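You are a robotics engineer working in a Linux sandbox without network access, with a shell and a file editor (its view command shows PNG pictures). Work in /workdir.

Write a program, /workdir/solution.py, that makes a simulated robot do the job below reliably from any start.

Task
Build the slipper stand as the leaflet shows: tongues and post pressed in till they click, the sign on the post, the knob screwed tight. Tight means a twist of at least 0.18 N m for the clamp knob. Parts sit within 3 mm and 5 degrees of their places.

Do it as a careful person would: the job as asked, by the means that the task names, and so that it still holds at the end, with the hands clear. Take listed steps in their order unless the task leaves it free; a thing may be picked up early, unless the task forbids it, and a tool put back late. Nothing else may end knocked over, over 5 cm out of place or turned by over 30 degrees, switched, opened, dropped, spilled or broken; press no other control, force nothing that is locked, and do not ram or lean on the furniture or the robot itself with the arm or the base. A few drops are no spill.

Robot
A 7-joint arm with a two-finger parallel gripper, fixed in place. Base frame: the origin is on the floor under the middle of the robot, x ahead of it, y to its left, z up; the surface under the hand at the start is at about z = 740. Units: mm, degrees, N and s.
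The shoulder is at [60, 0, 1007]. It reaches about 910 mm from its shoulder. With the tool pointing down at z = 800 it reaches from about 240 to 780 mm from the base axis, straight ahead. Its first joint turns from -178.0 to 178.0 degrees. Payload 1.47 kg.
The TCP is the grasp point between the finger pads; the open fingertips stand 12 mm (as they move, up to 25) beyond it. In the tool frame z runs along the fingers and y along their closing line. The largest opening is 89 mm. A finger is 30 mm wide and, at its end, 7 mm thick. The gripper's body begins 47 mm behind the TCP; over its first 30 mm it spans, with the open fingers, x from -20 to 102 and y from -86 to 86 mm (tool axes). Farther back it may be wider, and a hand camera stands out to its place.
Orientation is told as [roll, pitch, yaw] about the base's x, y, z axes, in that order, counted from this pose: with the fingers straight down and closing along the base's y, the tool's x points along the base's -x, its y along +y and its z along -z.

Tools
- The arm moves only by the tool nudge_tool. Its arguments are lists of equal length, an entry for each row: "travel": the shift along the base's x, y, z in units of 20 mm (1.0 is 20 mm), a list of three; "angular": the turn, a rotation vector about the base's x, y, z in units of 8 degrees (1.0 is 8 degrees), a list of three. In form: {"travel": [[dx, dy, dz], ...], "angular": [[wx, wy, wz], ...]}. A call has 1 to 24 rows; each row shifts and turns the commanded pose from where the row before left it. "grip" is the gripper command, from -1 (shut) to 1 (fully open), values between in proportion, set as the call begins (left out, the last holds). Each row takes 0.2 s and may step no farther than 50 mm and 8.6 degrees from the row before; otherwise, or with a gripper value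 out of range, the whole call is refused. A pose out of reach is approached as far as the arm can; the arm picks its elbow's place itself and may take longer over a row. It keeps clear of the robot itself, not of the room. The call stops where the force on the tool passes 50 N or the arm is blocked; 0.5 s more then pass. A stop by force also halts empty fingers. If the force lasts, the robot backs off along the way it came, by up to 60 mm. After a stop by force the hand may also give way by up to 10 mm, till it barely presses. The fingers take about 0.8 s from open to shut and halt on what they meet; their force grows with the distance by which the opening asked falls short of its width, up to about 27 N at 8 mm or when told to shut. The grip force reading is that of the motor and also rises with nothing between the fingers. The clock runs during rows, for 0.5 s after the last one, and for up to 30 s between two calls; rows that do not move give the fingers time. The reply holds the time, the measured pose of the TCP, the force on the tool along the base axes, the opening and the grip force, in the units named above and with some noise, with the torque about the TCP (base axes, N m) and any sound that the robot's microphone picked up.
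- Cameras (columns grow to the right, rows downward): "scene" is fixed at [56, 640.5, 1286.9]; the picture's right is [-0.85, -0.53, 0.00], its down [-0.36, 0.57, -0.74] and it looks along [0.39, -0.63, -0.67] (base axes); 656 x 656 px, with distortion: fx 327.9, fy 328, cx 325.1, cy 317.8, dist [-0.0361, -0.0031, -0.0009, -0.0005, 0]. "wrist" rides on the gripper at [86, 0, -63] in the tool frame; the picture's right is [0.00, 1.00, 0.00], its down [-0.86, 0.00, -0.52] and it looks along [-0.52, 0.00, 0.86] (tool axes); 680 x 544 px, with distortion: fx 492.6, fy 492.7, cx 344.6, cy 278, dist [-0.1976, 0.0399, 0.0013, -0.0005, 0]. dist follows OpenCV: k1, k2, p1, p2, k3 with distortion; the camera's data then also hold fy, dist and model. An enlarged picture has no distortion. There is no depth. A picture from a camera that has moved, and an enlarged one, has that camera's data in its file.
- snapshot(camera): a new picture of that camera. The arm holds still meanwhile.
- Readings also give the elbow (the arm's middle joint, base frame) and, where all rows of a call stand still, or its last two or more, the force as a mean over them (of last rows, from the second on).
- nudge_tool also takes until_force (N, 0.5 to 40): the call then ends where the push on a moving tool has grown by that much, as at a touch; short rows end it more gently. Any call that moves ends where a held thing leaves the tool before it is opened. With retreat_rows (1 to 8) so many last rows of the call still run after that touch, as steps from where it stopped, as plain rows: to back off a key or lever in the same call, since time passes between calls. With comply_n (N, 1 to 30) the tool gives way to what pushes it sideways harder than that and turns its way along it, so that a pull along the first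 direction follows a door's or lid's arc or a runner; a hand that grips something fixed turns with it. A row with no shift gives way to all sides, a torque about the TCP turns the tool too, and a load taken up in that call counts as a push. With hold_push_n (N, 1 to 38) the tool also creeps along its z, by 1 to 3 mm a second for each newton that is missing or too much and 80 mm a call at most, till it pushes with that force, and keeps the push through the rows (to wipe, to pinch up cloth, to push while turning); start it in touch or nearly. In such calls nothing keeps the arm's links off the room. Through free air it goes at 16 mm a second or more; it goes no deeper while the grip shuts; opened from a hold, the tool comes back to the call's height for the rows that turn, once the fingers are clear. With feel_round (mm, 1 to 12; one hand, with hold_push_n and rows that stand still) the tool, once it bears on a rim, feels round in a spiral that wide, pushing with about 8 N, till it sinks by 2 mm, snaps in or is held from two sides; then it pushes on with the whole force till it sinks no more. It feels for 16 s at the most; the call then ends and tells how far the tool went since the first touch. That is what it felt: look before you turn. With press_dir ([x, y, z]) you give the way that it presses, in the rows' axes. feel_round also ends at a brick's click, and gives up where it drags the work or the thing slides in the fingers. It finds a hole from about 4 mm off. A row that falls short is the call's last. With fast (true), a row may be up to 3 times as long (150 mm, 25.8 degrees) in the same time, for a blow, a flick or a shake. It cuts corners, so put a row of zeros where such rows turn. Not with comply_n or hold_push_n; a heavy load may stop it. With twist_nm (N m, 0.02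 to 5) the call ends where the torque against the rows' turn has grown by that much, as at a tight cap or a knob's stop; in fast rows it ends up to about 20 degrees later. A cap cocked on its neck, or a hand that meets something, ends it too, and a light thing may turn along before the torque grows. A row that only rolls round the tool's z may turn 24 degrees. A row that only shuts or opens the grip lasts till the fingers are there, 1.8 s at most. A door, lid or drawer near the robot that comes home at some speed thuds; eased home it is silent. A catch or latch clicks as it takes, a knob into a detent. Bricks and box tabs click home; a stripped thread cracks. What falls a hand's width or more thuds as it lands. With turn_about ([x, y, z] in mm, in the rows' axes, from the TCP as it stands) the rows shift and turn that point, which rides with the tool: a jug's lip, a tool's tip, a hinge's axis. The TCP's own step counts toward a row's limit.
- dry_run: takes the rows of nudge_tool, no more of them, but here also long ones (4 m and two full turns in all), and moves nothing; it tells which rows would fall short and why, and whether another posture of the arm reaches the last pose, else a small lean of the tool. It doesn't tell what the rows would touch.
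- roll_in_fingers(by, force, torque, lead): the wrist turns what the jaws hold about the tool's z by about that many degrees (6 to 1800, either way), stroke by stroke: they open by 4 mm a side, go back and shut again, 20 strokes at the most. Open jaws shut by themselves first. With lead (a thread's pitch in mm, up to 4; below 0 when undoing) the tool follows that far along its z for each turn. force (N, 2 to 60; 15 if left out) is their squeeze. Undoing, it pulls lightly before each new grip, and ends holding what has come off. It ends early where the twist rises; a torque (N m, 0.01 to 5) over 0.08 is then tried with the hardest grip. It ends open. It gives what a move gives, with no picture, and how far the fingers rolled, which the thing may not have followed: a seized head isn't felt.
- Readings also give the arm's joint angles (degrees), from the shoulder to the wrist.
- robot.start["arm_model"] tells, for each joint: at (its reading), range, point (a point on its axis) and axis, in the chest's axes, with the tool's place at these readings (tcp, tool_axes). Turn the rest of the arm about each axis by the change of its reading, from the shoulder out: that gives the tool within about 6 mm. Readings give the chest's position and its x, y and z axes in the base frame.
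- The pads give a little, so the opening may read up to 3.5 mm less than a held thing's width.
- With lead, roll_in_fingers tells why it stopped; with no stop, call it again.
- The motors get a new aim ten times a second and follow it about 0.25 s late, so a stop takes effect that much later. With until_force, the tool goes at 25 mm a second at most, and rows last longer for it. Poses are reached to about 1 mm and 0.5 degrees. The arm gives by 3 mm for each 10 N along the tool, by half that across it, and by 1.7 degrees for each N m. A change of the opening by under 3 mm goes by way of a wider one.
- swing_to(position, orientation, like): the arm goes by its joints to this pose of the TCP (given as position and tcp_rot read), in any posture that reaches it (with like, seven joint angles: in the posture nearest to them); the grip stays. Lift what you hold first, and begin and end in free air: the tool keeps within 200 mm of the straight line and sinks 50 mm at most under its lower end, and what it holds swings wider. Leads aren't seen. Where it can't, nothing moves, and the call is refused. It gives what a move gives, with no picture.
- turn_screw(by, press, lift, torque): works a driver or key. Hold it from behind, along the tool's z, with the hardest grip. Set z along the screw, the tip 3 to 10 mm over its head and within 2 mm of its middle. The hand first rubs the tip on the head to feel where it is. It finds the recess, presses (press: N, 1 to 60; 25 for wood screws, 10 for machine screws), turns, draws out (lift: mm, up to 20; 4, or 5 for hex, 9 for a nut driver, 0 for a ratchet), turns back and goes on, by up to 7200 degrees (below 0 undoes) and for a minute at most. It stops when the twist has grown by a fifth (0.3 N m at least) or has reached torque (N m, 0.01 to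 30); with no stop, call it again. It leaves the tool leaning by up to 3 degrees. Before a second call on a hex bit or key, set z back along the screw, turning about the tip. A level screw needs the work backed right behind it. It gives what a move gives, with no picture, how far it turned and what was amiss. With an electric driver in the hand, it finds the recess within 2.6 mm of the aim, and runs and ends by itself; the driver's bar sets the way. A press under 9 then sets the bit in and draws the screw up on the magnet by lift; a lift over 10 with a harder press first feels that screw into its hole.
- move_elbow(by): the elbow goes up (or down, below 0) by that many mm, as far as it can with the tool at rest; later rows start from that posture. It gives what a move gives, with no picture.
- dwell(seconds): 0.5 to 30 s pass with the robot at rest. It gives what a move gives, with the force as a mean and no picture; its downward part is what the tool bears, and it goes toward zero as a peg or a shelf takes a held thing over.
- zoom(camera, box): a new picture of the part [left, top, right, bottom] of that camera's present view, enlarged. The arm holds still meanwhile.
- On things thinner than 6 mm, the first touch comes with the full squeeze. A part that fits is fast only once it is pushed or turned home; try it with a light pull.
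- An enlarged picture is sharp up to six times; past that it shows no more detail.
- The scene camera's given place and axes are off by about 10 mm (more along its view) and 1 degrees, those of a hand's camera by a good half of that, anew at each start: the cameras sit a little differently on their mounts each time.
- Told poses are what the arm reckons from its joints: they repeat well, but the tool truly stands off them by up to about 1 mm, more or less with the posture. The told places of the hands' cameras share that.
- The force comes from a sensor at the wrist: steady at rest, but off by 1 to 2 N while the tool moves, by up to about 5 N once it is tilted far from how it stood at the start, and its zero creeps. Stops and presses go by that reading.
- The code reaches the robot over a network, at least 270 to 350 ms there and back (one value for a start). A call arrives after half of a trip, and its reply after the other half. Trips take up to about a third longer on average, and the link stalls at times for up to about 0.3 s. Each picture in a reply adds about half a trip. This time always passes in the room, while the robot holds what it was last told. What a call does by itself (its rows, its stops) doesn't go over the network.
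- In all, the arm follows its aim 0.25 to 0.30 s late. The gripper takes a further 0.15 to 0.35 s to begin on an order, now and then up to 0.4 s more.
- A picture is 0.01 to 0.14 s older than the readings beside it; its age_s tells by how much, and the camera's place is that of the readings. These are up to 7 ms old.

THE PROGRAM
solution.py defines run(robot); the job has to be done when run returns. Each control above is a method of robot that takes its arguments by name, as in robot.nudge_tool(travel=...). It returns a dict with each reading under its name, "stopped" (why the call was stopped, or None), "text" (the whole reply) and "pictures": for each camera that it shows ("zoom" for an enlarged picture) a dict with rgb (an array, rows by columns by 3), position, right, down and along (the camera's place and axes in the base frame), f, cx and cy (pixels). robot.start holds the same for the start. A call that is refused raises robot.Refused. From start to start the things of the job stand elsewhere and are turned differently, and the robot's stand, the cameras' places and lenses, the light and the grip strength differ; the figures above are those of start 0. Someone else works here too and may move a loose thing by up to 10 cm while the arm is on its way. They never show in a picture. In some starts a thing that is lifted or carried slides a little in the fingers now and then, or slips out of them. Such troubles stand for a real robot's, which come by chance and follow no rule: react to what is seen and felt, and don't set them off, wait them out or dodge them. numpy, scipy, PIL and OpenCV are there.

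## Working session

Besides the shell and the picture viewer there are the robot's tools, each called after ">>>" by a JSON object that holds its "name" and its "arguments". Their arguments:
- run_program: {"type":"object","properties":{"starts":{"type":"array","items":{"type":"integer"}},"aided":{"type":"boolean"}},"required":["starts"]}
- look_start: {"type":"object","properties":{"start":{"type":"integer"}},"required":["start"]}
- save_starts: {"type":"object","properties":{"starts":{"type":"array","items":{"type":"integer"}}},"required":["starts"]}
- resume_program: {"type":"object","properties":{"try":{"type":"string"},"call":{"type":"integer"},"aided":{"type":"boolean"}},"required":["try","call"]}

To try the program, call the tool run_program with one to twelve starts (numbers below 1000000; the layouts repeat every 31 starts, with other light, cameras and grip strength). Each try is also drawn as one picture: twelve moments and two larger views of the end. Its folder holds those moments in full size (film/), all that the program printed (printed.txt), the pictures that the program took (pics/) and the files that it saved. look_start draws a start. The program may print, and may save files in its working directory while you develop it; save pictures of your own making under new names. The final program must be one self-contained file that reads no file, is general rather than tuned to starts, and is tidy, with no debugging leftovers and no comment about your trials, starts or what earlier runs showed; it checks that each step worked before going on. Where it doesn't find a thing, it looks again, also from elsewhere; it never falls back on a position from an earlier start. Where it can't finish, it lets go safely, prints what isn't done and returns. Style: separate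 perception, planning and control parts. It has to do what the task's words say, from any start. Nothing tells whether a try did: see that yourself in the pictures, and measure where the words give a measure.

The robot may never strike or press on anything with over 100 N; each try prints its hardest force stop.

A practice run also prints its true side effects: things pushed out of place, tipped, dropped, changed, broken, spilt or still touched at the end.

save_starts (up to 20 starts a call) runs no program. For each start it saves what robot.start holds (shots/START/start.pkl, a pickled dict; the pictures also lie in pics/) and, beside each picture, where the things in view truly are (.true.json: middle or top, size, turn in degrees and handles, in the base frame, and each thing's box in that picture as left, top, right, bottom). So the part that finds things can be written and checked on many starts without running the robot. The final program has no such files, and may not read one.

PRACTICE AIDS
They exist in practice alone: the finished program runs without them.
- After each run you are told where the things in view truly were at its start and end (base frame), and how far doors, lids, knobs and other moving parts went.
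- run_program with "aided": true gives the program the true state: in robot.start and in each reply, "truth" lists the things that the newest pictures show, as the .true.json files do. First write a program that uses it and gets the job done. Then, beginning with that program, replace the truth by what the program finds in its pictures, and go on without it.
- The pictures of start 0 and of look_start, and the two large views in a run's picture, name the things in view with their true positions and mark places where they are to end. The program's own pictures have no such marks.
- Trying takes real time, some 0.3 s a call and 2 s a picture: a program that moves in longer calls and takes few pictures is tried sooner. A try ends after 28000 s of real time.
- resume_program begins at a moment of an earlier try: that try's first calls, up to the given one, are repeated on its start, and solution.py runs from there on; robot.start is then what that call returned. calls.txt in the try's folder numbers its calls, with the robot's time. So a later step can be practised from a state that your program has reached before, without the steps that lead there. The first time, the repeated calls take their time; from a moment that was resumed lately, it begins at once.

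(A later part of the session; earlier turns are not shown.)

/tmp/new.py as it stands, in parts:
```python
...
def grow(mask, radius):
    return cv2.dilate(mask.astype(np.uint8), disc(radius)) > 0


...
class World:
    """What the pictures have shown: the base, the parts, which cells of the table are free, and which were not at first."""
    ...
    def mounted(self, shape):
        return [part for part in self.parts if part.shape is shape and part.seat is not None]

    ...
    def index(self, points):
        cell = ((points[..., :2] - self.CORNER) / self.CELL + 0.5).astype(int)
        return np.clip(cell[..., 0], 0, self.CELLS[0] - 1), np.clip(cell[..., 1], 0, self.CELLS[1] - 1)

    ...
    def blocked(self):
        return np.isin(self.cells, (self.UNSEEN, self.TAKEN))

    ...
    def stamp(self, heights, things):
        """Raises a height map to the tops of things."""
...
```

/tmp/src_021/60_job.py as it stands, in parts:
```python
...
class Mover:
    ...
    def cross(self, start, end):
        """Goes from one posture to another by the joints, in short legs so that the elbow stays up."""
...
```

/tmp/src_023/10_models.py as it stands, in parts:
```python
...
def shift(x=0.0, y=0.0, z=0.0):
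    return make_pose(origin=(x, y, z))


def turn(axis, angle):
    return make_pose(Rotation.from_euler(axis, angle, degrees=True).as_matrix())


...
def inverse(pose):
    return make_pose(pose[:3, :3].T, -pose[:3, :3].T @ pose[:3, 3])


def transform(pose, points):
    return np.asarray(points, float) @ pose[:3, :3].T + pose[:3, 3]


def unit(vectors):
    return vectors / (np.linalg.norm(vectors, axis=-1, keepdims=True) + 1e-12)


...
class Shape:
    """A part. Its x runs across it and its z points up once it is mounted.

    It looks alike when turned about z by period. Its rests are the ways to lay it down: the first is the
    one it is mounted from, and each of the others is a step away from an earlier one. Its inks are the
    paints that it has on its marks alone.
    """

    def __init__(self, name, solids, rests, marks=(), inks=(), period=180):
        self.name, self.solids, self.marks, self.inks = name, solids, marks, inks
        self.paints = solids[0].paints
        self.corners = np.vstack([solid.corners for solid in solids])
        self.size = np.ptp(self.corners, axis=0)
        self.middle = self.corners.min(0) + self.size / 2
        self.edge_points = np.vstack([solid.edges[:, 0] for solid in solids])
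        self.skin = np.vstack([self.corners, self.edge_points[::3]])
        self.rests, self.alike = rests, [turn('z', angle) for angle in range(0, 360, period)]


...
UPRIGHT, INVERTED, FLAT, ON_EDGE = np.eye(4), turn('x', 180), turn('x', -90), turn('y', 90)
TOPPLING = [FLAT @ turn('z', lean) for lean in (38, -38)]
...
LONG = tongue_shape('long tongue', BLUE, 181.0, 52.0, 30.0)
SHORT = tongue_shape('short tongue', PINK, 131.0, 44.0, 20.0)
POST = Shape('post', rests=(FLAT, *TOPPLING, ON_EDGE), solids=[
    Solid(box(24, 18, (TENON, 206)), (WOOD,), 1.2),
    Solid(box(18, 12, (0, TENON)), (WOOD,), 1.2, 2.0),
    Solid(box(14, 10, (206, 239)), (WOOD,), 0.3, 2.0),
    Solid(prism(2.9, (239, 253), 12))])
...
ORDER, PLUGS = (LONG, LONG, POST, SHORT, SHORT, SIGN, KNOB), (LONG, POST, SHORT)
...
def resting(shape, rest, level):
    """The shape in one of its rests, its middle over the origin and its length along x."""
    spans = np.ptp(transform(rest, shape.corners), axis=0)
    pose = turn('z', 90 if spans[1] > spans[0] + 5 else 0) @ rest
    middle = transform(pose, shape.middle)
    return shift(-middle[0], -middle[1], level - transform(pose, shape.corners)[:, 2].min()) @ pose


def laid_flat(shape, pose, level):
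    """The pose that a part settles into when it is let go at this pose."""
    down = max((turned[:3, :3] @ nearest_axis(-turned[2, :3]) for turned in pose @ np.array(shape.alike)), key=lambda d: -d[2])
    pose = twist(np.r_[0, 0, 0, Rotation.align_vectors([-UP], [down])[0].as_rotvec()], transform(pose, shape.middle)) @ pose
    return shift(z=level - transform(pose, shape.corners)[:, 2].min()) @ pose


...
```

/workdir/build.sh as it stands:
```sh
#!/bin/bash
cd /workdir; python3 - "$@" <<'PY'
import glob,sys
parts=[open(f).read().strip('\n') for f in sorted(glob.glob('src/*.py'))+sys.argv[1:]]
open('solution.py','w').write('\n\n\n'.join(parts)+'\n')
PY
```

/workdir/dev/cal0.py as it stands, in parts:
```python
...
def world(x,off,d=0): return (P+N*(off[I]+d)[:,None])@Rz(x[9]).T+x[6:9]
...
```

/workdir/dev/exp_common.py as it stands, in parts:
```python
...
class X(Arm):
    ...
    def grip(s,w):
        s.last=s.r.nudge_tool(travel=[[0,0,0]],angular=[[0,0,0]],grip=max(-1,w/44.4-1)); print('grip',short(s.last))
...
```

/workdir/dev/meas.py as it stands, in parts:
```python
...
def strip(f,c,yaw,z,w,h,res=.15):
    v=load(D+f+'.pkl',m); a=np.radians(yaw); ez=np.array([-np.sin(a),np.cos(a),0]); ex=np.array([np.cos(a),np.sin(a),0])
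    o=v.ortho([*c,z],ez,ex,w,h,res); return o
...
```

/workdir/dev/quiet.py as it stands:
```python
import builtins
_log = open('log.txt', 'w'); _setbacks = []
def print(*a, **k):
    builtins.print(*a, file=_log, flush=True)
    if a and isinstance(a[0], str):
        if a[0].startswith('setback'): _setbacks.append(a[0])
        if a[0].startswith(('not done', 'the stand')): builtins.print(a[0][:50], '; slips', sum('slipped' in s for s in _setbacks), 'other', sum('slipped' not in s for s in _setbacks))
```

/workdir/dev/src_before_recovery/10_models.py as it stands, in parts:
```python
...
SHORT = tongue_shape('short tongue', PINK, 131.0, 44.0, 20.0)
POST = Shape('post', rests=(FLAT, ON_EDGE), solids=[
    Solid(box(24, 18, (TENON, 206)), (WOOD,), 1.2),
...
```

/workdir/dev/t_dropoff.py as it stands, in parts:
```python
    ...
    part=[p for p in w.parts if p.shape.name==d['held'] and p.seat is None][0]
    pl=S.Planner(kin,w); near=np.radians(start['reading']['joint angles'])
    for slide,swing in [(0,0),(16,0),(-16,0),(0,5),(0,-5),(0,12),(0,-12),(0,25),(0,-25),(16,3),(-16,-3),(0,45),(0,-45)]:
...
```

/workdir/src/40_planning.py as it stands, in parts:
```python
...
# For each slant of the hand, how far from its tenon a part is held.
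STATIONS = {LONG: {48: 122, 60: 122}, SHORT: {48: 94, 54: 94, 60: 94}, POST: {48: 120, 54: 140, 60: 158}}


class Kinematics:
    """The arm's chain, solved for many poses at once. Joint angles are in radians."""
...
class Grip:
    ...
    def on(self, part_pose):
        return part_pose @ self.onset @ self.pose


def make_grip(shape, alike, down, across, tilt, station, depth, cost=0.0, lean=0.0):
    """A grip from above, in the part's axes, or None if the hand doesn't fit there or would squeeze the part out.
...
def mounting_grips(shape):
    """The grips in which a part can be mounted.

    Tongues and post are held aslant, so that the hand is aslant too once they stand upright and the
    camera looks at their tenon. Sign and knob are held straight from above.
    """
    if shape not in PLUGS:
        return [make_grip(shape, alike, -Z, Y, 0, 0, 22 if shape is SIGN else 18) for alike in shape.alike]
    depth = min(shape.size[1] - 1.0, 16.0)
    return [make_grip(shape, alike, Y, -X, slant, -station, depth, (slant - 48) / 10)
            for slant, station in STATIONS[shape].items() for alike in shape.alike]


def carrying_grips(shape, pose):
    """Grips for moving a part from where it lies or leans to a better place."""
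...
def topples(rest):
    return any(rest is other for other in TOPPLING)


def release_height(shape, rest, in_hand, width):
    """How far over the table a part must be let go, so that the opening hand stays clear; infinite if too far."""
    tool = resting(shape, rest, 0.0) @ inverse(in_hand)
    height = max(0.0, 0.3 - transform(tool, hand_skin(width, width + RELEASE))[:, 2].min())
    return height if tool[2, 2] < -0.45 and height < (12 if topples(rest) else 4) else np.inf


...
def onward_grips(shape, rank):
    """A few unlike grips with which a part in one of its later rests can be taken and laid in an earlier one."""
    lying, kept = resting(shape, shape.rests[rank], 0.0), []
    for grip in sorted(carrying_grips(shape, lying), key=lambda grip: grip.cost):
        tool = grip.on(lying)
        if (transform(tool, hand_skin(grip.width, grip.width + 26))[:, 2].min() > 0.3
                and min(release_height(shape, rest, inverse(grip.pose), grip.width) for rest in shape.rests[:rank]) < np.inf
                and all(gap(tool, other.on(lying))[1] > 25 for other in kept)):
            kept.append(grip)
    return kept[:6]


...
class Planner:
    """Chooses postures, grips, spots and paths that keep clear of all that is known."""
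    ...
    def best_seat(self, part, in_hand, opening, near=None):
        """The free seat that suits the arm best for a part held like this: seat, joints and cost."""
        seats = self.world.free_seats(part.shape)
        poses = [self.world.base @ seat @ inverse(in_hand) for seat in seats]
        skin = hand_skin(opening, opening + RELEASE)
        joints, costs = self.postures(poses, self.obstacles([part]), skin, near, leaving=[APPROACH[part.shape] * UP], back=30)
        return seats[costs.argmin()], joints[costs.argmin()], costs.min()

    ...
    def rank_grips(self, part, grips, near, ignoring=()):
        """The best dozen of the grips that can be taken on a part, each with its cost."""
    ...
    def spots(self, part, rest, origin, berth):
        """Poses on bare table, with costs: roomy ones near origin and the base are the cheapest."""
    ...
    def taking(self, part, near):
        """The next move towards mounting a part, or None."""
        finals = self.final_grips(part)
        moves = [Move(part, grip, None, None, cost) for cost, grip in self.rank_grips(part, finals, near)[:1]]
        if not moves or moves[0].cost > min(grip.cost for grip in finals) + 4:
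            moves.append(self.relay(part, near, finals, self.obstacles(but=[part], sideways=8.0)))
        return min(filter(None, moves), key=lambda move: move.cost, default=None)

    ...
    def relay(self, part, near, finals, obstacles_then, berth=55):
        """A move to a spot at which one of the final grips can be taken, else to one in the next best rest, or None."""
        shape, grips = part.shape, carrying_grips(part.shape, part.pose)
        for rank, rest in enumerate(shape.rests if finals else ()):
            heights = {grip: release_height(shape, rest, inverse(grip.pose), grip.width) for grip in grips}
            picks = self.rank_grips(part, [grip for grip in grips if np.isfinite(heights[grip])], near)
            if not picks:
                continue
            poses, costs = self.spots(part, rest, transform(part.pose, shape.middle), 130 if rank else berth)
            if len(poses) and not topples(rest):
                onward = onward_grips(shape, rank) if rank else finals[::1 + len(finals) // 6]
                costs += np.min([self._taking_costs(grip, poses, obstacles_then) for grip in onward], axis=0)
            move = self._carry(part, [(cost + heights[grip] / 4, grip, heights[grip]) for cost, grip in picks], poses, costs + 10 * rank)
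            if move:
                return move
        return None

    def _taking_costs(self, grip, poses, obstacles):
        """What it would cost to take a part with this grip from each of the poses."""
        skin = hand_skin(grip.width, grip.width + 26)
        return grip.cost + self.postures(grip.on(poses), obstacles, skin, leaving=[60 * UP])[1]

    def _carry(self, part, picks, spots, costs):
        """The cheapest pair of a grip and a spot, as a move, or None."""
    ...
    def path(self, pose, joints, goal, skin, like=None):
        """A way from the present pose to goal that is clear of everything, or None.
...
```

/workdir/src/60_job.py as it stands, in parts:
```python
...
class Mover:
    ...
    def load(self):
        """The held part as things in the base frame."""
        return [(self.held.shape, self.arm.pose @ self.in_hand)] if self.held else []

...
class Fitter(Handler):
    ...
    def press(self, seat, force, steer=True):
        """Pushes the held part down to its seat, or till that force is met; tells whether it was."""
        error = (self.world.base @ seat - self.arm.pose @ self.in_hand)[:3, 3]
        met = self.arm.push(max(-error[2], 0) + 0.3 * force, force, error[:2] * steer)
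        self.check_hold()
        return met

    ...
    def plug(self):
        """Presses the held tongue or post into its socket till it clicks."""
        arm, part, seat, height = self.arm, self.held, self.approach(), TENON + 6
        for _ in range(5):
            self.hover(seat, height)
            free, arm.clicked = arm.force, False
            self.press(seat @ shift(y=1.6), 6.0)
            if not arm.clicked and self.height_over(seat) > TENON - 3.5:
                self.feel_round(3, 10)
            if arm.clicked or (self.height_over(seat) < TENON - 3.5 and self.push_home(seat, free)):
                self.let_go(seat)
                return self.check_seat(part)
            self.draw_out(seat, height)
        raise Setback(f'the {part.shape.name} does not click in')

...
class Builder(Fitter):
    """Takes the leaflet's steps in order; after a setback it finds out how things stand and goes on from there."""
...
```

```bash
cd /workdir && cp -r src dev/src_036 && python3 - <<'E'
import re
p='src/10_models.py'; s=open(p).read()
s=s.replace("POST = Shape('post', rests=(FLAT, *TOPPLING, ON_EDGE), solids=[","POST = Shape('post', rests=(FLAT, ON_EDGE), solids=[")
s=s.replace("""    It looks alike when turned about z by period. Its rests are the ways to lay it down: the first is the
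    one it is mounted from, and each of the others is a step away from an earlier one. Its inks are the
    paints that it has on its marks alone.""","""    It looks alike when turned about z by period. Its rests are the ways to lay it down: each is either one
    that it can be mounted from or a step away from an earlier one. Its inks are the paints that it has on
    its marks alone.""")
open(p,'w').write(s)
p='src/40_planning.py'; s=open(p).read()
s=s.replace("""STATIONS = {LONG: {48: 122, 60: 122}, SHORT: {48: 94, 54: 94, 60: 94}, POST: {48: 120, 54: 140, 60: 158}}
""","""STATIONS = {LONG: {48: 122, 60: 122}, SHORT: {48: 94, 54: 94, 60: 94}, POST: {48: 120, 54: 140, 60: 158}}
# The axes that may point down as a part is taken for mounting, and how deep the fingers then go.
DEPTHS = {LONG: [(Y, 11)], SHORT: [(Y, 11)], POST: [(Y, 16), (X, 20)]}
""")
s=s.replace("""    depth = min(shape.size[1] - 1.0, 16.0)
    return [make_grip(shape, alike, Y, -X, slant, -station, depth, (slant - 48) / 10)
            for slant, station in STATIONS[shape].items() for alike in shape.alike]
""","""    return [make_grip(shape, alike, down, np.cross(Z, down), slant, -station, depth, (slant - 48) / 10)
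            for down, depth in DEPTHS[shape] for slant, station in STATIONS[shape].items() for alike in shape.alike]
""")
open(p,'w').write(s)
E
./build.sh; cd dev; cat > t_edge.py <<'E'
from cases import *
import multiprocessing as mp
runs={}
for d in sorted(glob.glob('/workdir/runs/*/log.txt')):
    d=os.path.dirname(d); a,b=os.path.basename(d).split('_start')
    ss=sorted(glob.glob(d+'/s*.pkl'))
    if int(a)>=17 and ss and int(ss[0][-7:-4])<80: runs[int(b)%31]=ss[0]
def one(k):
    st=pickle.load(open(runs[k],'rb')); kin=S.Kinematics(st['start']); rng=np.random.default_rng(k); out=[]
    for trial in range(5):
        w=S.World(st['level']); w.cells=st['cells'].copy(); w.clutter=st.get('clutter',w.blocked()).copy()
        a=rng.uniform(0,6.28); w.base=S.shift(*(trial>0)*90*np.array([np.cos(a),np.sin(a),0]))@st['base']@S.turn('z',(trial>0)*rng.uniform(-15,15))
        for p,seat in zip(w.parts[:2],S.SEATS): p.seat=seat
        pl=S.Planner(kin,w); post=w.parts[2]; c=[]
        for g in S.mounting_grips(S.POST)[::2]: c.append(g.cost+pl.best_seat(post,S.inverse(g.pose),g.width)[2])
        out.append(np.array(c) if trial==0 else np.array([min(c[:3]),min(c[3:])]))
    return f'{k} '+' '.join(str(o.round(1)) for o in out)
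if __name__=='__main__':
    print(len(runs))
    for l in mp.Pool(os.cpu_count()).map(one,sorted(runs)): print(l)
E
OMP_NUM_THREADS=1 python3 t_edge.py
```

```text
28
0 [2.5 4.  4.3 inf inf 1.2] [1.7 2.2] [1.5 1.2] [1.3 1.2] [1.1 1.2]
1 [1.2 3.  3.1 inf inf 1.2] [1.3 1.2] [3.5 1.2] [1.4 1.2] [1.3 1.2]
2 [1.  2.8 2.8 inf inf 1.2] [1.7 1.2] [0.9 1.2] [1.7 1.2] [1.3 1.2]
3 [1.2 3.  3.  inf inf 1.2] [2.4 1.2] [1.7 1.2] [0.8 1.2] [1.  1.2]
4 [3.2 3.9 5.  inf inf 1.2] [1.5 1.2] [1.2 1.2] [2.4 1.2] [1.7 1.2]
5 [0.  0.6 1.2 inf inf 1.2] [0.  1.2] [0. 3.] [0.  1.2] [0.  4.1]
6 [0.  0.6 1.2 inf inf 1.2] [0.  1.2] [0.  4.5] [0.  1.2] [0.  1.2]
7 [2.6 3.8 4.7 inf inf 1.2] [2.5 1.2] [3.  1.2] [2.  1.2] [1.8 1.2]
8 [0.5 1.  1.2 inf inf 1.2] [1.2 1.2] [0.  1.2] [1.2 1.2] [0.  1.2]
9 [1.9 2.6 1.2 inf inf 1.2] [1.2 1.2] [0.2 1.2] [0.  1.2] [0.8 1.2]
10 [5.8 3.8 4.5 inf inf 1.2] [2.  1.2] [1.2 1.2] [0.9 1.2] [1.2 1.2]
11 [0.  0.6 1.2 inf inf 1.2] [0.  1.2] [0.  2.1] [0. 4.] [1.2 1.6]
12 [2.  2.3 1.2 inf inf 1.2] [0.  1.2] [1.2 1.2] [1.2 1.2] [1.2 1.2]
13 [2.7 3.4 4.6 inf inf 1.2] [2.1 1.2] [2.  1.2] [1.2 1.2] [1.2 1.2]
14 [0.  0.6 1.2 inf inf 1.8] [0.  1.2] [0.  1.2] [0.  3.4] [0.  1.2]
15 [0.  0.6 1.2 inf inf 1.2] [0.  1.2] [0.  1.2] [0.  1.2] [0.  1.2]
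18 [0.  0.6 1.2 inf inf 1.2] [0.  1.2] [0.  3.6] [0.  1.2] [0.  1.2]
20 [0.  0.6 1.2 inf inf 1.2] [0.  1.3] [0.  1.2] [0.  1.2] [0.  1.2]
21 [0.  0.6 1.2 inf inf 1.2] [0.  1.2] [0.  1.2] [0.  1.2] [0.  2.7]
22 [1.  1.3 1.2 inf inf 1.2] [1.  1.2] [1.2 1.2] [1.4 1.2] [0.8 1.2]
23 [2.  3.2 4.1 inf inf 1.2] [1.1 1.2] [1.3 1.2] [1.  1.2] [3.2 1.2]
24 [0.  0.6 1.2 inf inf 1.2] [1.2 1.2] [1.2 1.2] [0.  1.2] [0.4 1.2]
25 [1.2 1.8 1.8 inf inf 1.2] [1.6 1.2] [2.5 inf] [0.5 1.2] [2.4 1.2]
26 [2.7 3.8 4.7 inf inf 1.2] [2.5 1.2] [1.5 1.2] [1.7 1.2] [1.2 1.2]
27 [0.  0.6 1.2 inf inf 1.2] [0.  1.2] [0.  1.2] [0.  1.2] [0.  1.2]
28 [0.  0.6 1.2 inf inf 1.2] [0.  1.2] [0.  1.2] [0.  1.2] [0.  1.2]
29 [0.4 0.9 1.2 inf inf 1.2] [1.2 1.2] [0.2 1.2] [1.2 1.2] [0.  1.2]
30 [0.  0.6 1.2 inf inf 1.2] [0.  1.4] [0.  1.2] [0.  1.2] [0.  1.2]
```

```bash
cd /workdir && python3 - <<'E'
p='src/10_models.py'; s=open(p).read()
s=s.replace("POST = Shape('post', rests=(FLAT, ON_EDGE), solids=[","POST = Shape('post', rests=(FLAT, ON_EDGE, *TOPPLING), solids=[")
open(p,'w').write(s)
p='src/40_planning.py'; s=open(p).read()
old=s[s.index("        shape, grips = part.shape, carrying_grips(part.shape, part.pose)\n        for rank"):s.index("    def _taking_costs")]
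new='''        shape, grips = part.shape, carrying_grips(part.shape, part.pose)
        for rank, rest in enumerate(shape.rests if finals else ()):
            heights = {grip: release_height(shape, rest, inverse(grip.pose), grip.width) for grip in grips}
            picks = self.rank_grips(part, [grip for grip in grips if np.isfinite(heights[grip])], near)
            if not picks:
                continue
            direct = grips_from_above(finals, rest)
            poses, costs = self.spots(part, rest, transform(part.pose, shape.middle), berth if direct else 130)
            if len(poses) and not topples(rest):
                onward = direct[::1 + len(direct) // 6] or onward_grips(shape, rank)
                costs += np.min([self._taking_costs(grip, poses, obstacles_then) for grip in onward], axis=0, initial=np.inf)
            picks = [(cost + heights[grip] / 4, grip, heights[grip]) for cost, grip in picks]
            move = self._carry(part, picks, poses, costs + (0 if direct else 10 * rank))
            if move:
                return move
        return None

'''
s=s.replace(old,new)
s=s.replace('''def release_height(''','''def grips_from_above(grips, rest):
    """Those of the grips that point down and close along the table when the part is in that rest."""
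    return [grip for grip in grips if grip.on(rest)[2, 2] < -0.3 and abs(grip.on(rest)[2, 1]) < 0.1]


def release_height(''')
s=s.replace("""                and min(release_height(shape, rest, inverse(grip.pose), grip.width) for rest in shape.rests[:rank]) < np.inf
""","""                and any(release_height(shape, rest, inverse(grip.pose), grip.width) < np.inf for rest in shape.rests[:rank])
""")
open(p,'w').write(s)
p='src/60_job.py'; s=open(p).read()
s=s.replace("""            self.press(seat @ shift(y=1.6), 6.0)
""","""            ahead = unit(self.in_hand[2, :3] * (1, 1, 0))
            self.press(seat @ shift(*1.6 * ahead), 6.0)
""")
open(p,'w').write(s)
E
./build.sh; cd dev; cat > t_edge2.py <<'E'
from t_edge import *
import importlib.util
def one(k):
    st=pickle.load(open(runs[k],'rb')); kin=S.Kinematics(st['start']); rng=np.random.default_rng(k); out=[]
    near=np.radians(st['reading']['joint angles'])
    for trial in range(6):
        w=S.World(st['level']); w.cells=st['cells'].copy(); w.clutter=st.get('clutter',w.blocked()).copy(); w.base=st['base']
        for p,(pose,seat) in zip(w.parts,st['parts']): p.pose,p.seat=pose,seat
        post=w.parts[2]; orig=post.pose
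        w.cells[S.grow(w.stamp(np.zeros(w.CELLS,np.float32),[(p.shape,p.pose) for p in w.parts[:3] if p.pose is not None])>0,14)&(w.cells==w.HIDDEN)]=w.FREE
        for p,seat in zip(w.parts[:2],S.SEATS): p.seat=seat; p.pose=None
        pl=S.Planner(kin,w)
        if trial:
            room=w.room([post])
            while True:
                post.pose=S.shift(rng.uniform(330,760),rng.uniform(-400,400))@S.turn('z',rng.uniform(0,360))@S.resting(S.POST,S.ON_EDGE,w.level)@S.POST.alike[rng.integers(2)]
                if room[w.index(S.transform(post.pose,S.POST.skin))].min()>4: break
        s=''
        for n in range(5):
            m=pl.taking(post,near)
            if m is None: s+='X'; break
            if m.spot is None: s+='!'+('e' if m.grip.width<20 else 'f'); break
            up=np.abs(m.spot[2,:3]); s+='E' if up[0]>.95 else 'F' if up[1]>.95 else 'T'
            post.pose=S.laid_flat(S.POST,m.spot,w.level)
        out.append(s)
    return f'{k} '+' '.join(out)
if __name__=='__main__':
    for l in mp.Pool(os.cpu_count()).map(one,sorted(runs)): print(l)
    for sh in S.ORDER[1:]:
        f=S.mounting_grips(sh); print(sh.name,[len(S.grips_from_above(f,r)) for r in sh.rests],[len(S.onward_grips(sh,k)) for k in range(len(sh.rests))])
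E
time OMP_NUM_THREADS=1 python3 t_edge2.py
```

```text
0 F!f E!e E!e E!e !e E!e
1 F!f !e !e E!e !e !e
2 F!f E!e !e E!e !e E!e
3 !f E!e E!e E!e E!e E!e
4 !f E!e !e E!e !e E!e
5 !f !e !e E!e E!e E!e
6 !f E!e !e E!e !e E!e
7 F!f !e E!e !e E!e E!e
8 !f E!e E!e E!e E!e E!e
9 F!f !e E!e E!e E!e E!e
10 F!f E!e E!e E!e E!e !e
11 !f E!e E!e E!e E!e !e
12 !f E!e !e E!e E!e !e
13 F!f E!e E!e E!e E!e E!e
14 F!f !e E!e E!e E!e E!e
15 !f E!e !e !e E!e E!e
18 !f E!e E!e E!e E!e E!e
20 !f E!e E!e E!e E!e !e
21 !f E!e E!e E!e E!e !e
22 !f E!e !e E!e !e !e
23 F!f E!e !e !e E!e E!e
24 F!f E!e E!e E!e !e !e
25 F!f !e E!e E!e E!e !e
26 F!f E!e !e E!e !e !e
27 F!f E!e E!e !e E!e !e
28 F!f E!e E!e E!e E!e E!e
29 !f !e E!e E!e E!e E!e
30 !f E!e E!e E!e !e E!e
long tongue [2, 0, 0, 0] [0, 6, 6, 6]
post [3, 3, 0, 0] [0, 0, 6, 6]
short tongue [3, 0, 0, 0] [0, 6, 6, 6]
short tongue [3, 0, 0, 0] [0, 6, 6, 6]
sign [2, 0, 0, 0] [0, 3, 6, 6]
knob [12, 0, 0] [0, 3, 6]
real	5m21.495s
user	9m14.026s
sys	0m4.371s
```

```bash
cd /workdir && cat > dev/x_edge.py <<'E'
DEPTHS[POST] = DEPTHS[POST][1:]
_steep = [FLAT @ turn('z', lean) for lean in (54, -54)]
TOPPLING += _steep
POST.rests = (FLAT, ON_EDGE, *_steep)
_left = Builder.steps_left
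def _until_post(self):
    return [] if self.world.mounted(POST) else _left(self)
Builder.steps_left = _until_post
E
./build.sh dev/hooks.py dev/quiet.py dev/x_edge.py
```

```text
(no output)
```

>>> {"name": "run_program", "arguments": {"starts": [3100,3105,3106,3110,3111,3114,3118,3121,3125,3126], "aided": true}}

```text
start 3100: the program ran to its end; ended at 493 s after 231 calls; force stops 0; side effects: none; picture: runs/038_start3100/film.png
truly, at the start (base frame, mm): slipper stand base middle [685.0, 95.0, 753.0], turned -82.0 degrees; slipper sign middle [476.0, -49.0, 758.0], turned 147.0 degrees; short tongue middle [680.0, -199.0, 746.0], turned -79.0 degrees; short tongue middle [703.0, 280.0, 746.0], turned -92.0 degrees; long tongue middle [626.0, 367.0, 746.0], turned -77.0 degrees; long tongue middle [715.0, -101.0, 746.0], turned -97.0 degrees; stand post middle [812.0, 107.0, 749.0], turned 179.0 degrees; clamp knob middle [498.0, 245.0, 754.0], turned -51.0 degrees; small nine tile middle [550.0, 455.0, 749.0], turned -78.0 degrees; small two tile middle [625.0, 455.0, 749.0], turned -65.0 degrees; small zero tile middle [550.0, 530.0, 749.0], turned -155.0 degrees; small six tile middle [625.0, 530.0, 749.0], turned -105.0 degrees
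truly, at the end (base frame, mm): slipper stand base middle [685.0, 95.0, 753.0], turned -82.0 degrees; slipper sign middle [476.0, -49.0, 758.0], turned 147.0 degrees; short tongue middle [680.0, -199.0, 746.0], turned -79.0 degrees; short tongue middle [703.0, 280.0, 746.0], turned -92.0 degrees; long tongue middle [717.0, 166.0, 840.0], turned -81.0 degrees; long tongue middle [735.0, 35.0, 840.0], turned -82.0 degrees; stand post middle [685.0, 95.0, 876.0], turned 98.0 degrees; clamp knob middle [498.0, 245.0, 754.0], turned -51.0 degrees
the stand is built ; slips 0 other 0

start 3105: the program ran to its end; ended at 1091 s after 514 calls; force stops 0; side effects: none; picture: runs/038_start3105/film.png
truly, at the start (base frame, mm): slipper stand base middle [546.0, 53.0, 753.0], turned -2.0 degrees; slipper sign middle [475.0, -282.0, 758.0], turned -45.0 degrees; short tongue middle [676.0, -278.0, 746.0], turned -104.0 degrees; short tongue middle [665.0, 170.0, 746.0], turned -90.0 degrees; long tongue middle [654.0, 238.0, 746.0], turned -91.0 degrees; long tongue middle [560.0, -95.0, 746.0], turned -106.0 degrees; stand post middle [725.0, -3.0, 749.0], turned -178.0 degrees; clamp knob middle [706.0, 317.0, 754.0], turned -24.0 degrees; small nine tile middle [500.0, 355.0, 749.0], turned -78.0 degrees; small two tile middle [575.0, 355.0, 749.0], turned -65.0 degrees
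truly, at the end (base frame, mm): slipper stand base middle [546.0, 53.0, 753.0], turned -2.0 degrees; slipper sign middle [473.0, -285.0, 758.0], turned -43.0 degrees; short tongue middle [676.0, -278.0, 746.0], turned -104.0 degrees; short tongue middle [665.0, 178.0, 746.0], turned -90.0 degrees; long tongue middle [482.0, 98.0, 840.0], turned 178.0 degrees; long tongue middle [614.0, 93.0, 840.0], turned -3.0 degrees; stand post middle [546.0, 53.0, 876.0], turned -2.0 degrees; clamp knob middle [706.0, 317.0, 754.0], turned -24.0 degrees
the stand is built ; slips 2 other 0

start 3106: the program ran to its end; ended at 662 s after 319 calls; force stops 0; side effects: none; picture: runs/038_start3106/film.png
truly, at the start (base frame, mm): slipper stand base middle [535.0, 26.0, 753.0], turned -180.0 degrees; slipper sign middle [425.0, -123.0, 758.0], turned 160.0 degrees; short tongue middle [640.0, -325.0, 746.0], turned -63.0 degrees; short tongue middle [638.0, 177.0, 746.0], turned -114.0 degrees; long tongue middle [675.0, 285.0, 746.0], turned -87.0 degrees; long tongue middle [650.0, -203.0, 746.0], turned -96.0 degrees; stand post middle [705.0, -22.0, 749.0], turned 178.0 degrees; clamp knob middle [523.0, 259.0, 754.0], turned -93.0 degrees
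truly, at the end (base frame, mm): slipper stand base middle [535.0, 26.0, 753.0], turned -180.0 degrees; slipper sign middle [425.0, -123.0, 758.0], turned 160.0 degrees; short tongue middle [640.0, -325.0, 746.0], turned -63.0 degrees; short tongue middle [638.0, 177.0, 746.0], turned -114.0 degrees; long tongue middle [469.0, -17.0, 840.0], turned 0.0 degrees; long tongue middle [601.0, -16.0, 840.0], turned 1.0 degrees; stand post middle [535.0, 26.0, 876.0], turned -179.0 degrees; clamp knob middle [523.0, 259.0, 754.0], turned -93.0 degrees
the stand is built ; slips 0 other 0

start 3110: the program ran to its end; ended at 2453 s after 1167 calls; force stops 0; side effects: none; picture: runs/038_start3110/film.png
truly, at the start (base frame, mm): slipper stand base middle [595.0, 1.0, 753.0], turned -92.0 degrees; slipper sign middle [440.0, -25.0, 758.0], turned 99.0 degrees; short tongue middle [646.0, -319.0, 746.0], turned -99.0 degrees; short tongue middle [665.0, 170.0, 746.0], turned -90.0 degrees; long tongue middle [609.0, 255.0, 746.0], turned -78.0 degrees; long tongue middle [588.0, -187.0, 746.0], turned -73.0 degrees; stand post middle [768.0, 40.0, 749.0], turned 180.0 degrees; clamp knob middle [733.0, 331.0, 754.0], turned 95.0 degrees
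truly, at the end (base frame, mm): slipper stand base middle [595.0, 1.0, 753.0], turned -92.0 degrees; slipper sign middle [440.0, -25.0, 758.0], turned 99.0 degrees; short tongue middle [665.0, 170.0, 746.0], turned -90.0 degrees; long tongue middle [635.0, -66.0, 840.0], turned -91.0 degrees; long tongue middle [639.0, 66.0, 840.0], turned -92.0 degrees; stand post middle [595.0, 1.0, 876.0], turned 88.0 degrees; clamp knob middle [733.0, 331.0, 754.0], turned 95.0 degrees; small nine tile middle [500.0, 355.0, 749.0], turned -78.0 degrees; small zero tile middle [500.0, 430.0, 749.0], turned -155.0 degrees; small two tile middle [575.0, 355.0, 749.0], turned -65.0 degrees
the stand is built ; slips 0 other 3

start 3111: the program ran to its end; ended at 717 s after 344 calls; force stops 0; side effects: none; picture: runs/038_start3111/film.png
truly, at the start (base frame, mm): slipper stand base middle [571.0, -27.0, 753.0], turned 19.0 degrees; slipper sign middle [444.0, -236.0, 758.0], turned 69.0 degrees; short tongue middle [594.0, -293.0, 746.0], turned -63.0 degrees; short tongue middle [606.0, 126.0, 746.0], turned -91.0 degrees; long tongue middle [738.0, 269.0, 746.0], turned -107.0 degrees; long tongue middle [640.0, -188.0, 746.0], turned -87.0 degrees; stand post middle [755.0, -7.0, 749.0], turned -179.0 degrees; clamp knob middle [471.0, 138.0, 754.0], turned -61.0 degrees; small nine tile middle [500.0, 355.0, 749.0], turned -78.0 degrees; small two tile middle [575.0, 355.0, 749.0], turned -65.0 degrees
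truly, at the end (base frame, mm): slipper stand base middle [571.0, -27.0, 753.0], turned 18.0 degrees; slipper sign middle [444.0, -236.0, 758.0], turned 69.0 degrees; short tongue middle [594.0, -293.0, 746.0], turned -63.0 degrees; short tongue middle [606.0, 126.0, 746.0], turned -91.0 degrees; long tongue middle [495.0, -8.0, 840.0], turned -161.0 degrees; long tongue middle [620.0, 33.0, 840.0], turned 19.0 degrees; stand post middle [571.0, -27.0, 876.0], turned 19.0 degrees; clamp knob middle [471.0, 138.0, 754.0], turned -61.0 degrees; small nine tile middle [500.0, 355.0, 749.0], turned -78.0 degrees; small zero tile middle [500.0, 430.0, 749.0], turned -155.0 degrees; small two tile middle [575.0, 355.0, 749.0], turned -65.0 degrees
the stand is built ; slips 1 other 1

start 3114: the program ran to its end; ended at 2568 s after 1199 calls; force stops 0; side effects: none; picture: runs/038_start3114/film.png
truly, at the start (base frame, mm): slipper stand base middle [579.0, -8.0, 753.0], turned -1.0 degrees; slipper sign middle [411.0, -127.0, 758.0], turned 7.0 degrees; short tongue middle [529.0, -301.0, 746.0], turned -64.0 degrees; short tongue middle [634.0, 164.0, 746.0], turned -77.0 degrees; long tongue middle [677.0, 262.0, 746.0], turned -80.0 degrees; long tongue middle [636.0, -188.0, 746.0], turned -85.0 degrees; stand post middle [765.0, -22.0, 749.0], turned -179.0 degrees; clamp knob middle [381.0, 126.0, 754.0], turned 54.0 degrees; small nine tile middle [500.0, 355.0, 749.0], turned -78.0 degrees; small two tile middle [575.0, 355.0, 749.0], turned -65.0 degrees; small zero tile middle [500.0, 430.0, 749.0], turned -155.0 degrees; small six tile middle [575.0, 430.0, 749.0], turned -105.0 degrees
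truly, at the end (base frame, mm): slipper stand base middle [579.0, -8.0, 753.0], turned -1.0 degrees; slipper sign middle [411.0, -127.0, 758.0], turned 7.0 degrees; short tongue middle [634.0, 164.0, 746.0], turned -77.0 degrees; long tongue middle [646.0, 33.0, 840.0], turned 179.0 degrees; long tongue middle [514.0, 36.0, 840.0], turned -2.0 degrees; stand post middle [579.0, -8.0, 876.0], turned 178.0 degrees; clamp knob middle [381.0, 126.0, 754.0], turned 54.0 degrees; small nine tile middle [500.0, 355.0, 749.0], turned -78.0 degrees; small zero tile middle [500.0, 430.0, 749.0], turned -155.0 degrees; small two tile middle [575.0, 355.0, 749.0], turned -65.0 degrees
the stand is built ; slips 0 other 3

start 3118: the program ran to its end; ended at 3163 s after 1494 calls; force stops 0; side effects: none; picture: runs/038_start3118/film.png
truly, at the start (base frame, mm): slipper stand base middle [555.0, 25.0, 753.0], turned -174.0 degrees; slipper sign middle [487.0, -188.0, 758.0], turned 134.0 degrees; short tongue middle [668.0, -313.0, 746.0], turned -95.0 degrees; short tongue middle [755.0, 164.0, 746.0], turned -79.0 degrees; long tongue middle [661.0, 253.0, 746.0], turned -82.0 degrees; long tongue middle [678.0, -213.0, 746.0], turned -90.0 degrees; stand post middle [741.0, -27.0, 749.0], turned -179.0 degrees; clamp knob middle [468.0, 157.0, 754.0], turned 97.0 degrees
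truly, at the end (base frame, mm): slipper stand base middle [555.0, 25.0, 753.0], turned -174.0 degrees; slipper sign middle [487.0, -188.0, 758.0], turned 134.0 degrees; short tongue middle [668.0, -313.0, 746.0], turned -95.0 degrees; short tongue middle [755.0, 164.0, 746.0], turned -79.0 degrees; long tongue middle [626.0, -10.0, 840.0], turned -175.0 degrees; long tongue middle [494.0, -25.0, 840.0], turned 7.0 degrees; stand post middle [422.0, -518.0, 752.0], turned -94.0 degrees; clamp knob middle [468.0, 157.0, 754.0], turned 97.0 degrees
not done: mounting the post, mounting the short to ; slips 10 other 0

start 3121: the program ran to its end; ended at 3990 s after 1882 calls; force stops 0; side effects: none; picture: runs/038_start3121/film.png
truly, at the start (base frame, mm): slipper stand base middle [546.0, -29.0, 753.0], turned 7.0 degrees; slipper sign middle [436.0, -233.0, 758.0], turned 59.0 degrees; short tongue middle [632.0, -292.0, 746.0], turned -65.0 degrees; short tongue middle [590.0, 115.0, 746.0], turned -93.0 degrees; long tongue middle [631.0, 268.0, 746.0], turned -92.0 degrees; long tongue middle [655.0, -188.0, 746.0], turned -94.0 degrees; stand post middle [747.0, 1.0, 749.0], turned -179.0 degrees; clamp knob middle [477.0, 158.0, 754.0], turned -70.0 degrees; small nine tile middle [500.0, 355.0, 749.0], turned -78.0 degrees; small two tile middle [575.0, 355.0, 749.0], turned -65.0 degrees; small zero tile middle [500.0, 430.0, 749.0], turned -155.0 degrees; small six tile middle [575.0, 430.0, 749.0], turned -105.0 degrees; per sack tile middle [650.0, 420.0, 748.0], turned -110.0 degrees
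truly, at the end (base frame, mm): slipper stand base middle [546.0, -29.0, 753.0], turned 7.0 degrees; slipper sign middle [436.0, -233.0, 758.0], turned 59.0 degrees; short tongue middle [632.0, -292.0, 746.0], turned -65.0 degrees; short tongue middle [590.0, 115.0, 746.0], turned -93.0 degrees; long tongue middle [475.0, 5.0, 840.0], turned -172.0 degrees; long tongue middle [606.0, 22.0, 840.0], turned 7.0 degrees; stand post middle [546.0, -29.0, 876.0], turned -173.0 degrees; clamp knob middle [477.0, 158.0, 754.0], turned -70.0 degrees; small nine tile middle [500.0, 355.0, 749.0], turned -78.0 degrees; small zero tile middle [500.0, 430.0, 749.0], turned -155.0 degrees; small two tile middle [575.0, 355.0, 749.0], turned -65.0 degrees
the stand is built ; slips 0 other 5

start 3125: the program ran to its end; ended at 3590 s after 1726 calls; force stops 0; side effects: none; picture: runs/038_start3125/film.png
truly, at the start (base frame, mm): slipper stand base middle [645.0, -202.0, 753.0], turned -89.0 degrees; slipper sign middle [480.0, -410.0, 758.0], turned 14.0 degrees; short tongue middle [599.0, -522.0, 746.0], turned -96.0 degrees; short tongue middle [728.0, -28.0, 746.0], turned -90.0 degrees; long tongue middle [695.0, 64.0, 746.0], turned -77.0 degrees; long tongue middle [656.0, -401.0, 746.0], turned -85.0 degrees; stand post middle [755.0, -211.0, 749.0], turned -180.0 degrees; clamp knob middle [487.0, -166.0, 754.0], turned 12.0 degrees; small nine tile middle [500.0, 155.0, 749.0], turned -78.0 degrees; small zero tile middle [500.0, 230.0, 749.0], turned -155.0 degrees; small two tile middle [575.0, 155.0, 749.0], turned -65.0 degrees; small six tile middle [575.0, 230.0, 749.0], turned -105.0 degrees; small seven tile middle [500.0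, 300.0, 749.0], turned -70.0 degrees; small one tile middle [575.0, 300.0, 749.0], turned -98.0 degrees; per sack tile middle [650.0, 220.0, 748.0], turned -110.0 degrees; round sale tile middle [650.0, 300.0, 748.0], turned -40.0 degrees
truly, at the end (base frame, mm): slipper stand base middle [645.0, -202.0, 753.0], turned -89.0 degrees; slipper sign middle [480.0, -410.0, 758.0], turned 14.0 degrees; short tongue middle [599.0, -522.0, 746.0], turned -96.0 degrees; short tongue middle [728.0, -28.0, 746.0], turned -90.0 degrees; long tongue middle [688.0, -267.0, 840.0], turned -89.0 degrees; long tongue middle [686.0, -135.0, 840.0], turned -89.0 degrees; stand post middle [645.0, -202.0, 876.0], turned -89.0 degrees; clamp knob middle [487.0, -166.0, 754.0], turned 12.0 degrees; small zero tile middle [500.0, 230.0, 749.0], turned -155.0 degrees; small seven tile middle [500.0, 300.0, 749.0], turned -70.0 degrees; small nine tile middle [500.0, 155.0, 749.0], turned -78.0 degrees; small six tile middle [575.0, 230.0, 749.0], turned -105.0 degrees; small one tile middle [575.0, 300.0, 749.0], turned -98.0 degrees; small two tile middle [575.0, 155.0, 749.0], turned -65.0 degrees
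the stand is built ; slips 0 other 6

start 3126: the program ran to its end; ended at 6239 s after 2916 calls; force stops 0; side effects: none; picture: runs/038_start3126/film.png
truly, at the start (base frame, mm): slipper stand base middle [638.0, 23.0, 753.0], turned -88.0 degrees; slipper sign middle [454.0, -27.0, 758.0], turned 143.0 degrees; short tongue middle [613.0, -281.0, 746.0], turned -101.0 degrees; short tongue middle [564.0, 214.0, 746.0], turned -72.0 degrees; long tongue middle [645.0, 332.0, 746.0], turned -85.0 degrees; long tongue middle [639.0, -149.0, 746.0], turned -85.0 degrees; stand post middle [755.0, 39.0, 749.0], turned -180.0 degrees; clamp knob middle [490.0, 115.0, 754.0], turned 114.0 degrees
truly, at the end (base frame, mm): slipper stand base middle [638.0, 23.0, 753.0], turned -88.0 degrees; slipper sign middle [454.0, -27.0, 758.0], turned 143.0 degrees; short tongue middle [613.0, -281.0, 746.0], turned -101.0 degrees; short tongue middle [564.0, 214.0, 746.0], turned -72.0 degrees; long tongue middle [683.0, -41.0, 840.0], turned -89.0 degrees; long tongue middle [678.0, 91.0, 840.0], turned -88.0 degrees; stand post middle [379.0, -248.0, 749.0], turned 23.0 degrees; clamp knob middle [490.0, 115.0, 754.0], turned 114.0 degrees
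not done: mounting the post, mounting the short to ; slips 0 other 10
```

```bash
cd /workdir && cp dev/sol_036.py solution.py; python3 - <<'E'
import glob,re
for f in sorted(glob.glob('runs/038*/log.txt')):
    s=''; post=False; n=0
    for l in open(f):
        m=re.match(r'   #(\d+)',l)
        if m: n=int(m[1])
        if l.startswith('== mount post'): post=True
        m=re.match(r"  INSPECT (\d+) post True .* up \[(.*?)\]",l)
        if m:
            u=[abs(float(x)) for x in m[2].split()]
            s+=('E' if u[0]>.9 else 'F' if u[1]>.9 else 'U' if u[2]>.9 else '?')
        if l.startswith('setback'): s+=f' <{n} '+l.split(': ')[1].strip().replace('the post ','')[:18]+'> '
        if post and l.startswith('== plug'): s+=f' PLUG{n} '
        if post and 'heard' in l and 'snap' in l.split('heard')[1]: s+=f' click{n} '
    print(f[5:-8],s)
E
```

```text
038_start3100 FE PLUG206  click220 
038_start3105 FFFF <246 slipped out of the> FF <320 slipped out of the> FFFFE PLUG495  click505 
038_start3106 FFFFE PLUG298  click310 
038_start3110 FFFFFFFFFF <429 does not come to l> FFFFFFFFFF <752 does not come to l> FFFFFFFFFF <1073 does not come to l> E PLUG1146  click1159 
038_start3111  <96 the long tongue is> FFFF <281 slipped out of the> E PLUG322  click334 
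038_start3114 FFFFFFFFFF <418 does not come to l> FFFFFFFFFF <732 does not come to l> FFFFFFFFFF <1046 does not come to l> FFE PLUG1176  click1187 
038_start3118 FFFFFFFFF <400 slipped out of the> FFFFFFF <624 slipped out of the> FFFFF <783 slipped out of the> FFF <884 slipped out of the> FFFF <1013 slipped out of the> FF <1085 slipped out of the> FFFF <1216 slipped out of the> FFFFF <1376 slipped out of the> FF <1447 slipped out of the> F <1491 slipped out of the> 
038_start3121 FFFFFFFFFF <418 does not come to l> FFFFFFFFFF <737 does not come to l> FFFFFFFFFF <1057 does not come to l> FFFFFFFFFF <1377 does not come to l> FFFFFFFFFF <1696 does not come to l> FFFE PLUG1861  click1872 
038_start3125 FFFFFFFFFF <407 does not come to l> FFFFFFFFFF <713 does not come to l> FFFFFFFFFF <1019 does not come to l> FFFFFFFFFE <1325 does not come to l>  PLUG1365  <1406 does not click in>  PLUG1482  <1523 does not click in>  PLUG1683  click1711 
038_start3126 F <164 is no longer where> FFFFFFFFFFF <481 does not come to l> FFFFFFFFFF <785 does not come to l> FFFFFFFFFF <1089 does not come to l> FFFFFFFFFF <1393 does not come to l> FFFFFFFFFF <1697 does not come to l> FFFFFFFFFF <2001 does not come to l> FFFFFFFFFF <2305 does not come to l> FFFFFFFFFF <2609 does not come to l> FFFFFFFFFF <2913 does not come to l> 
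```

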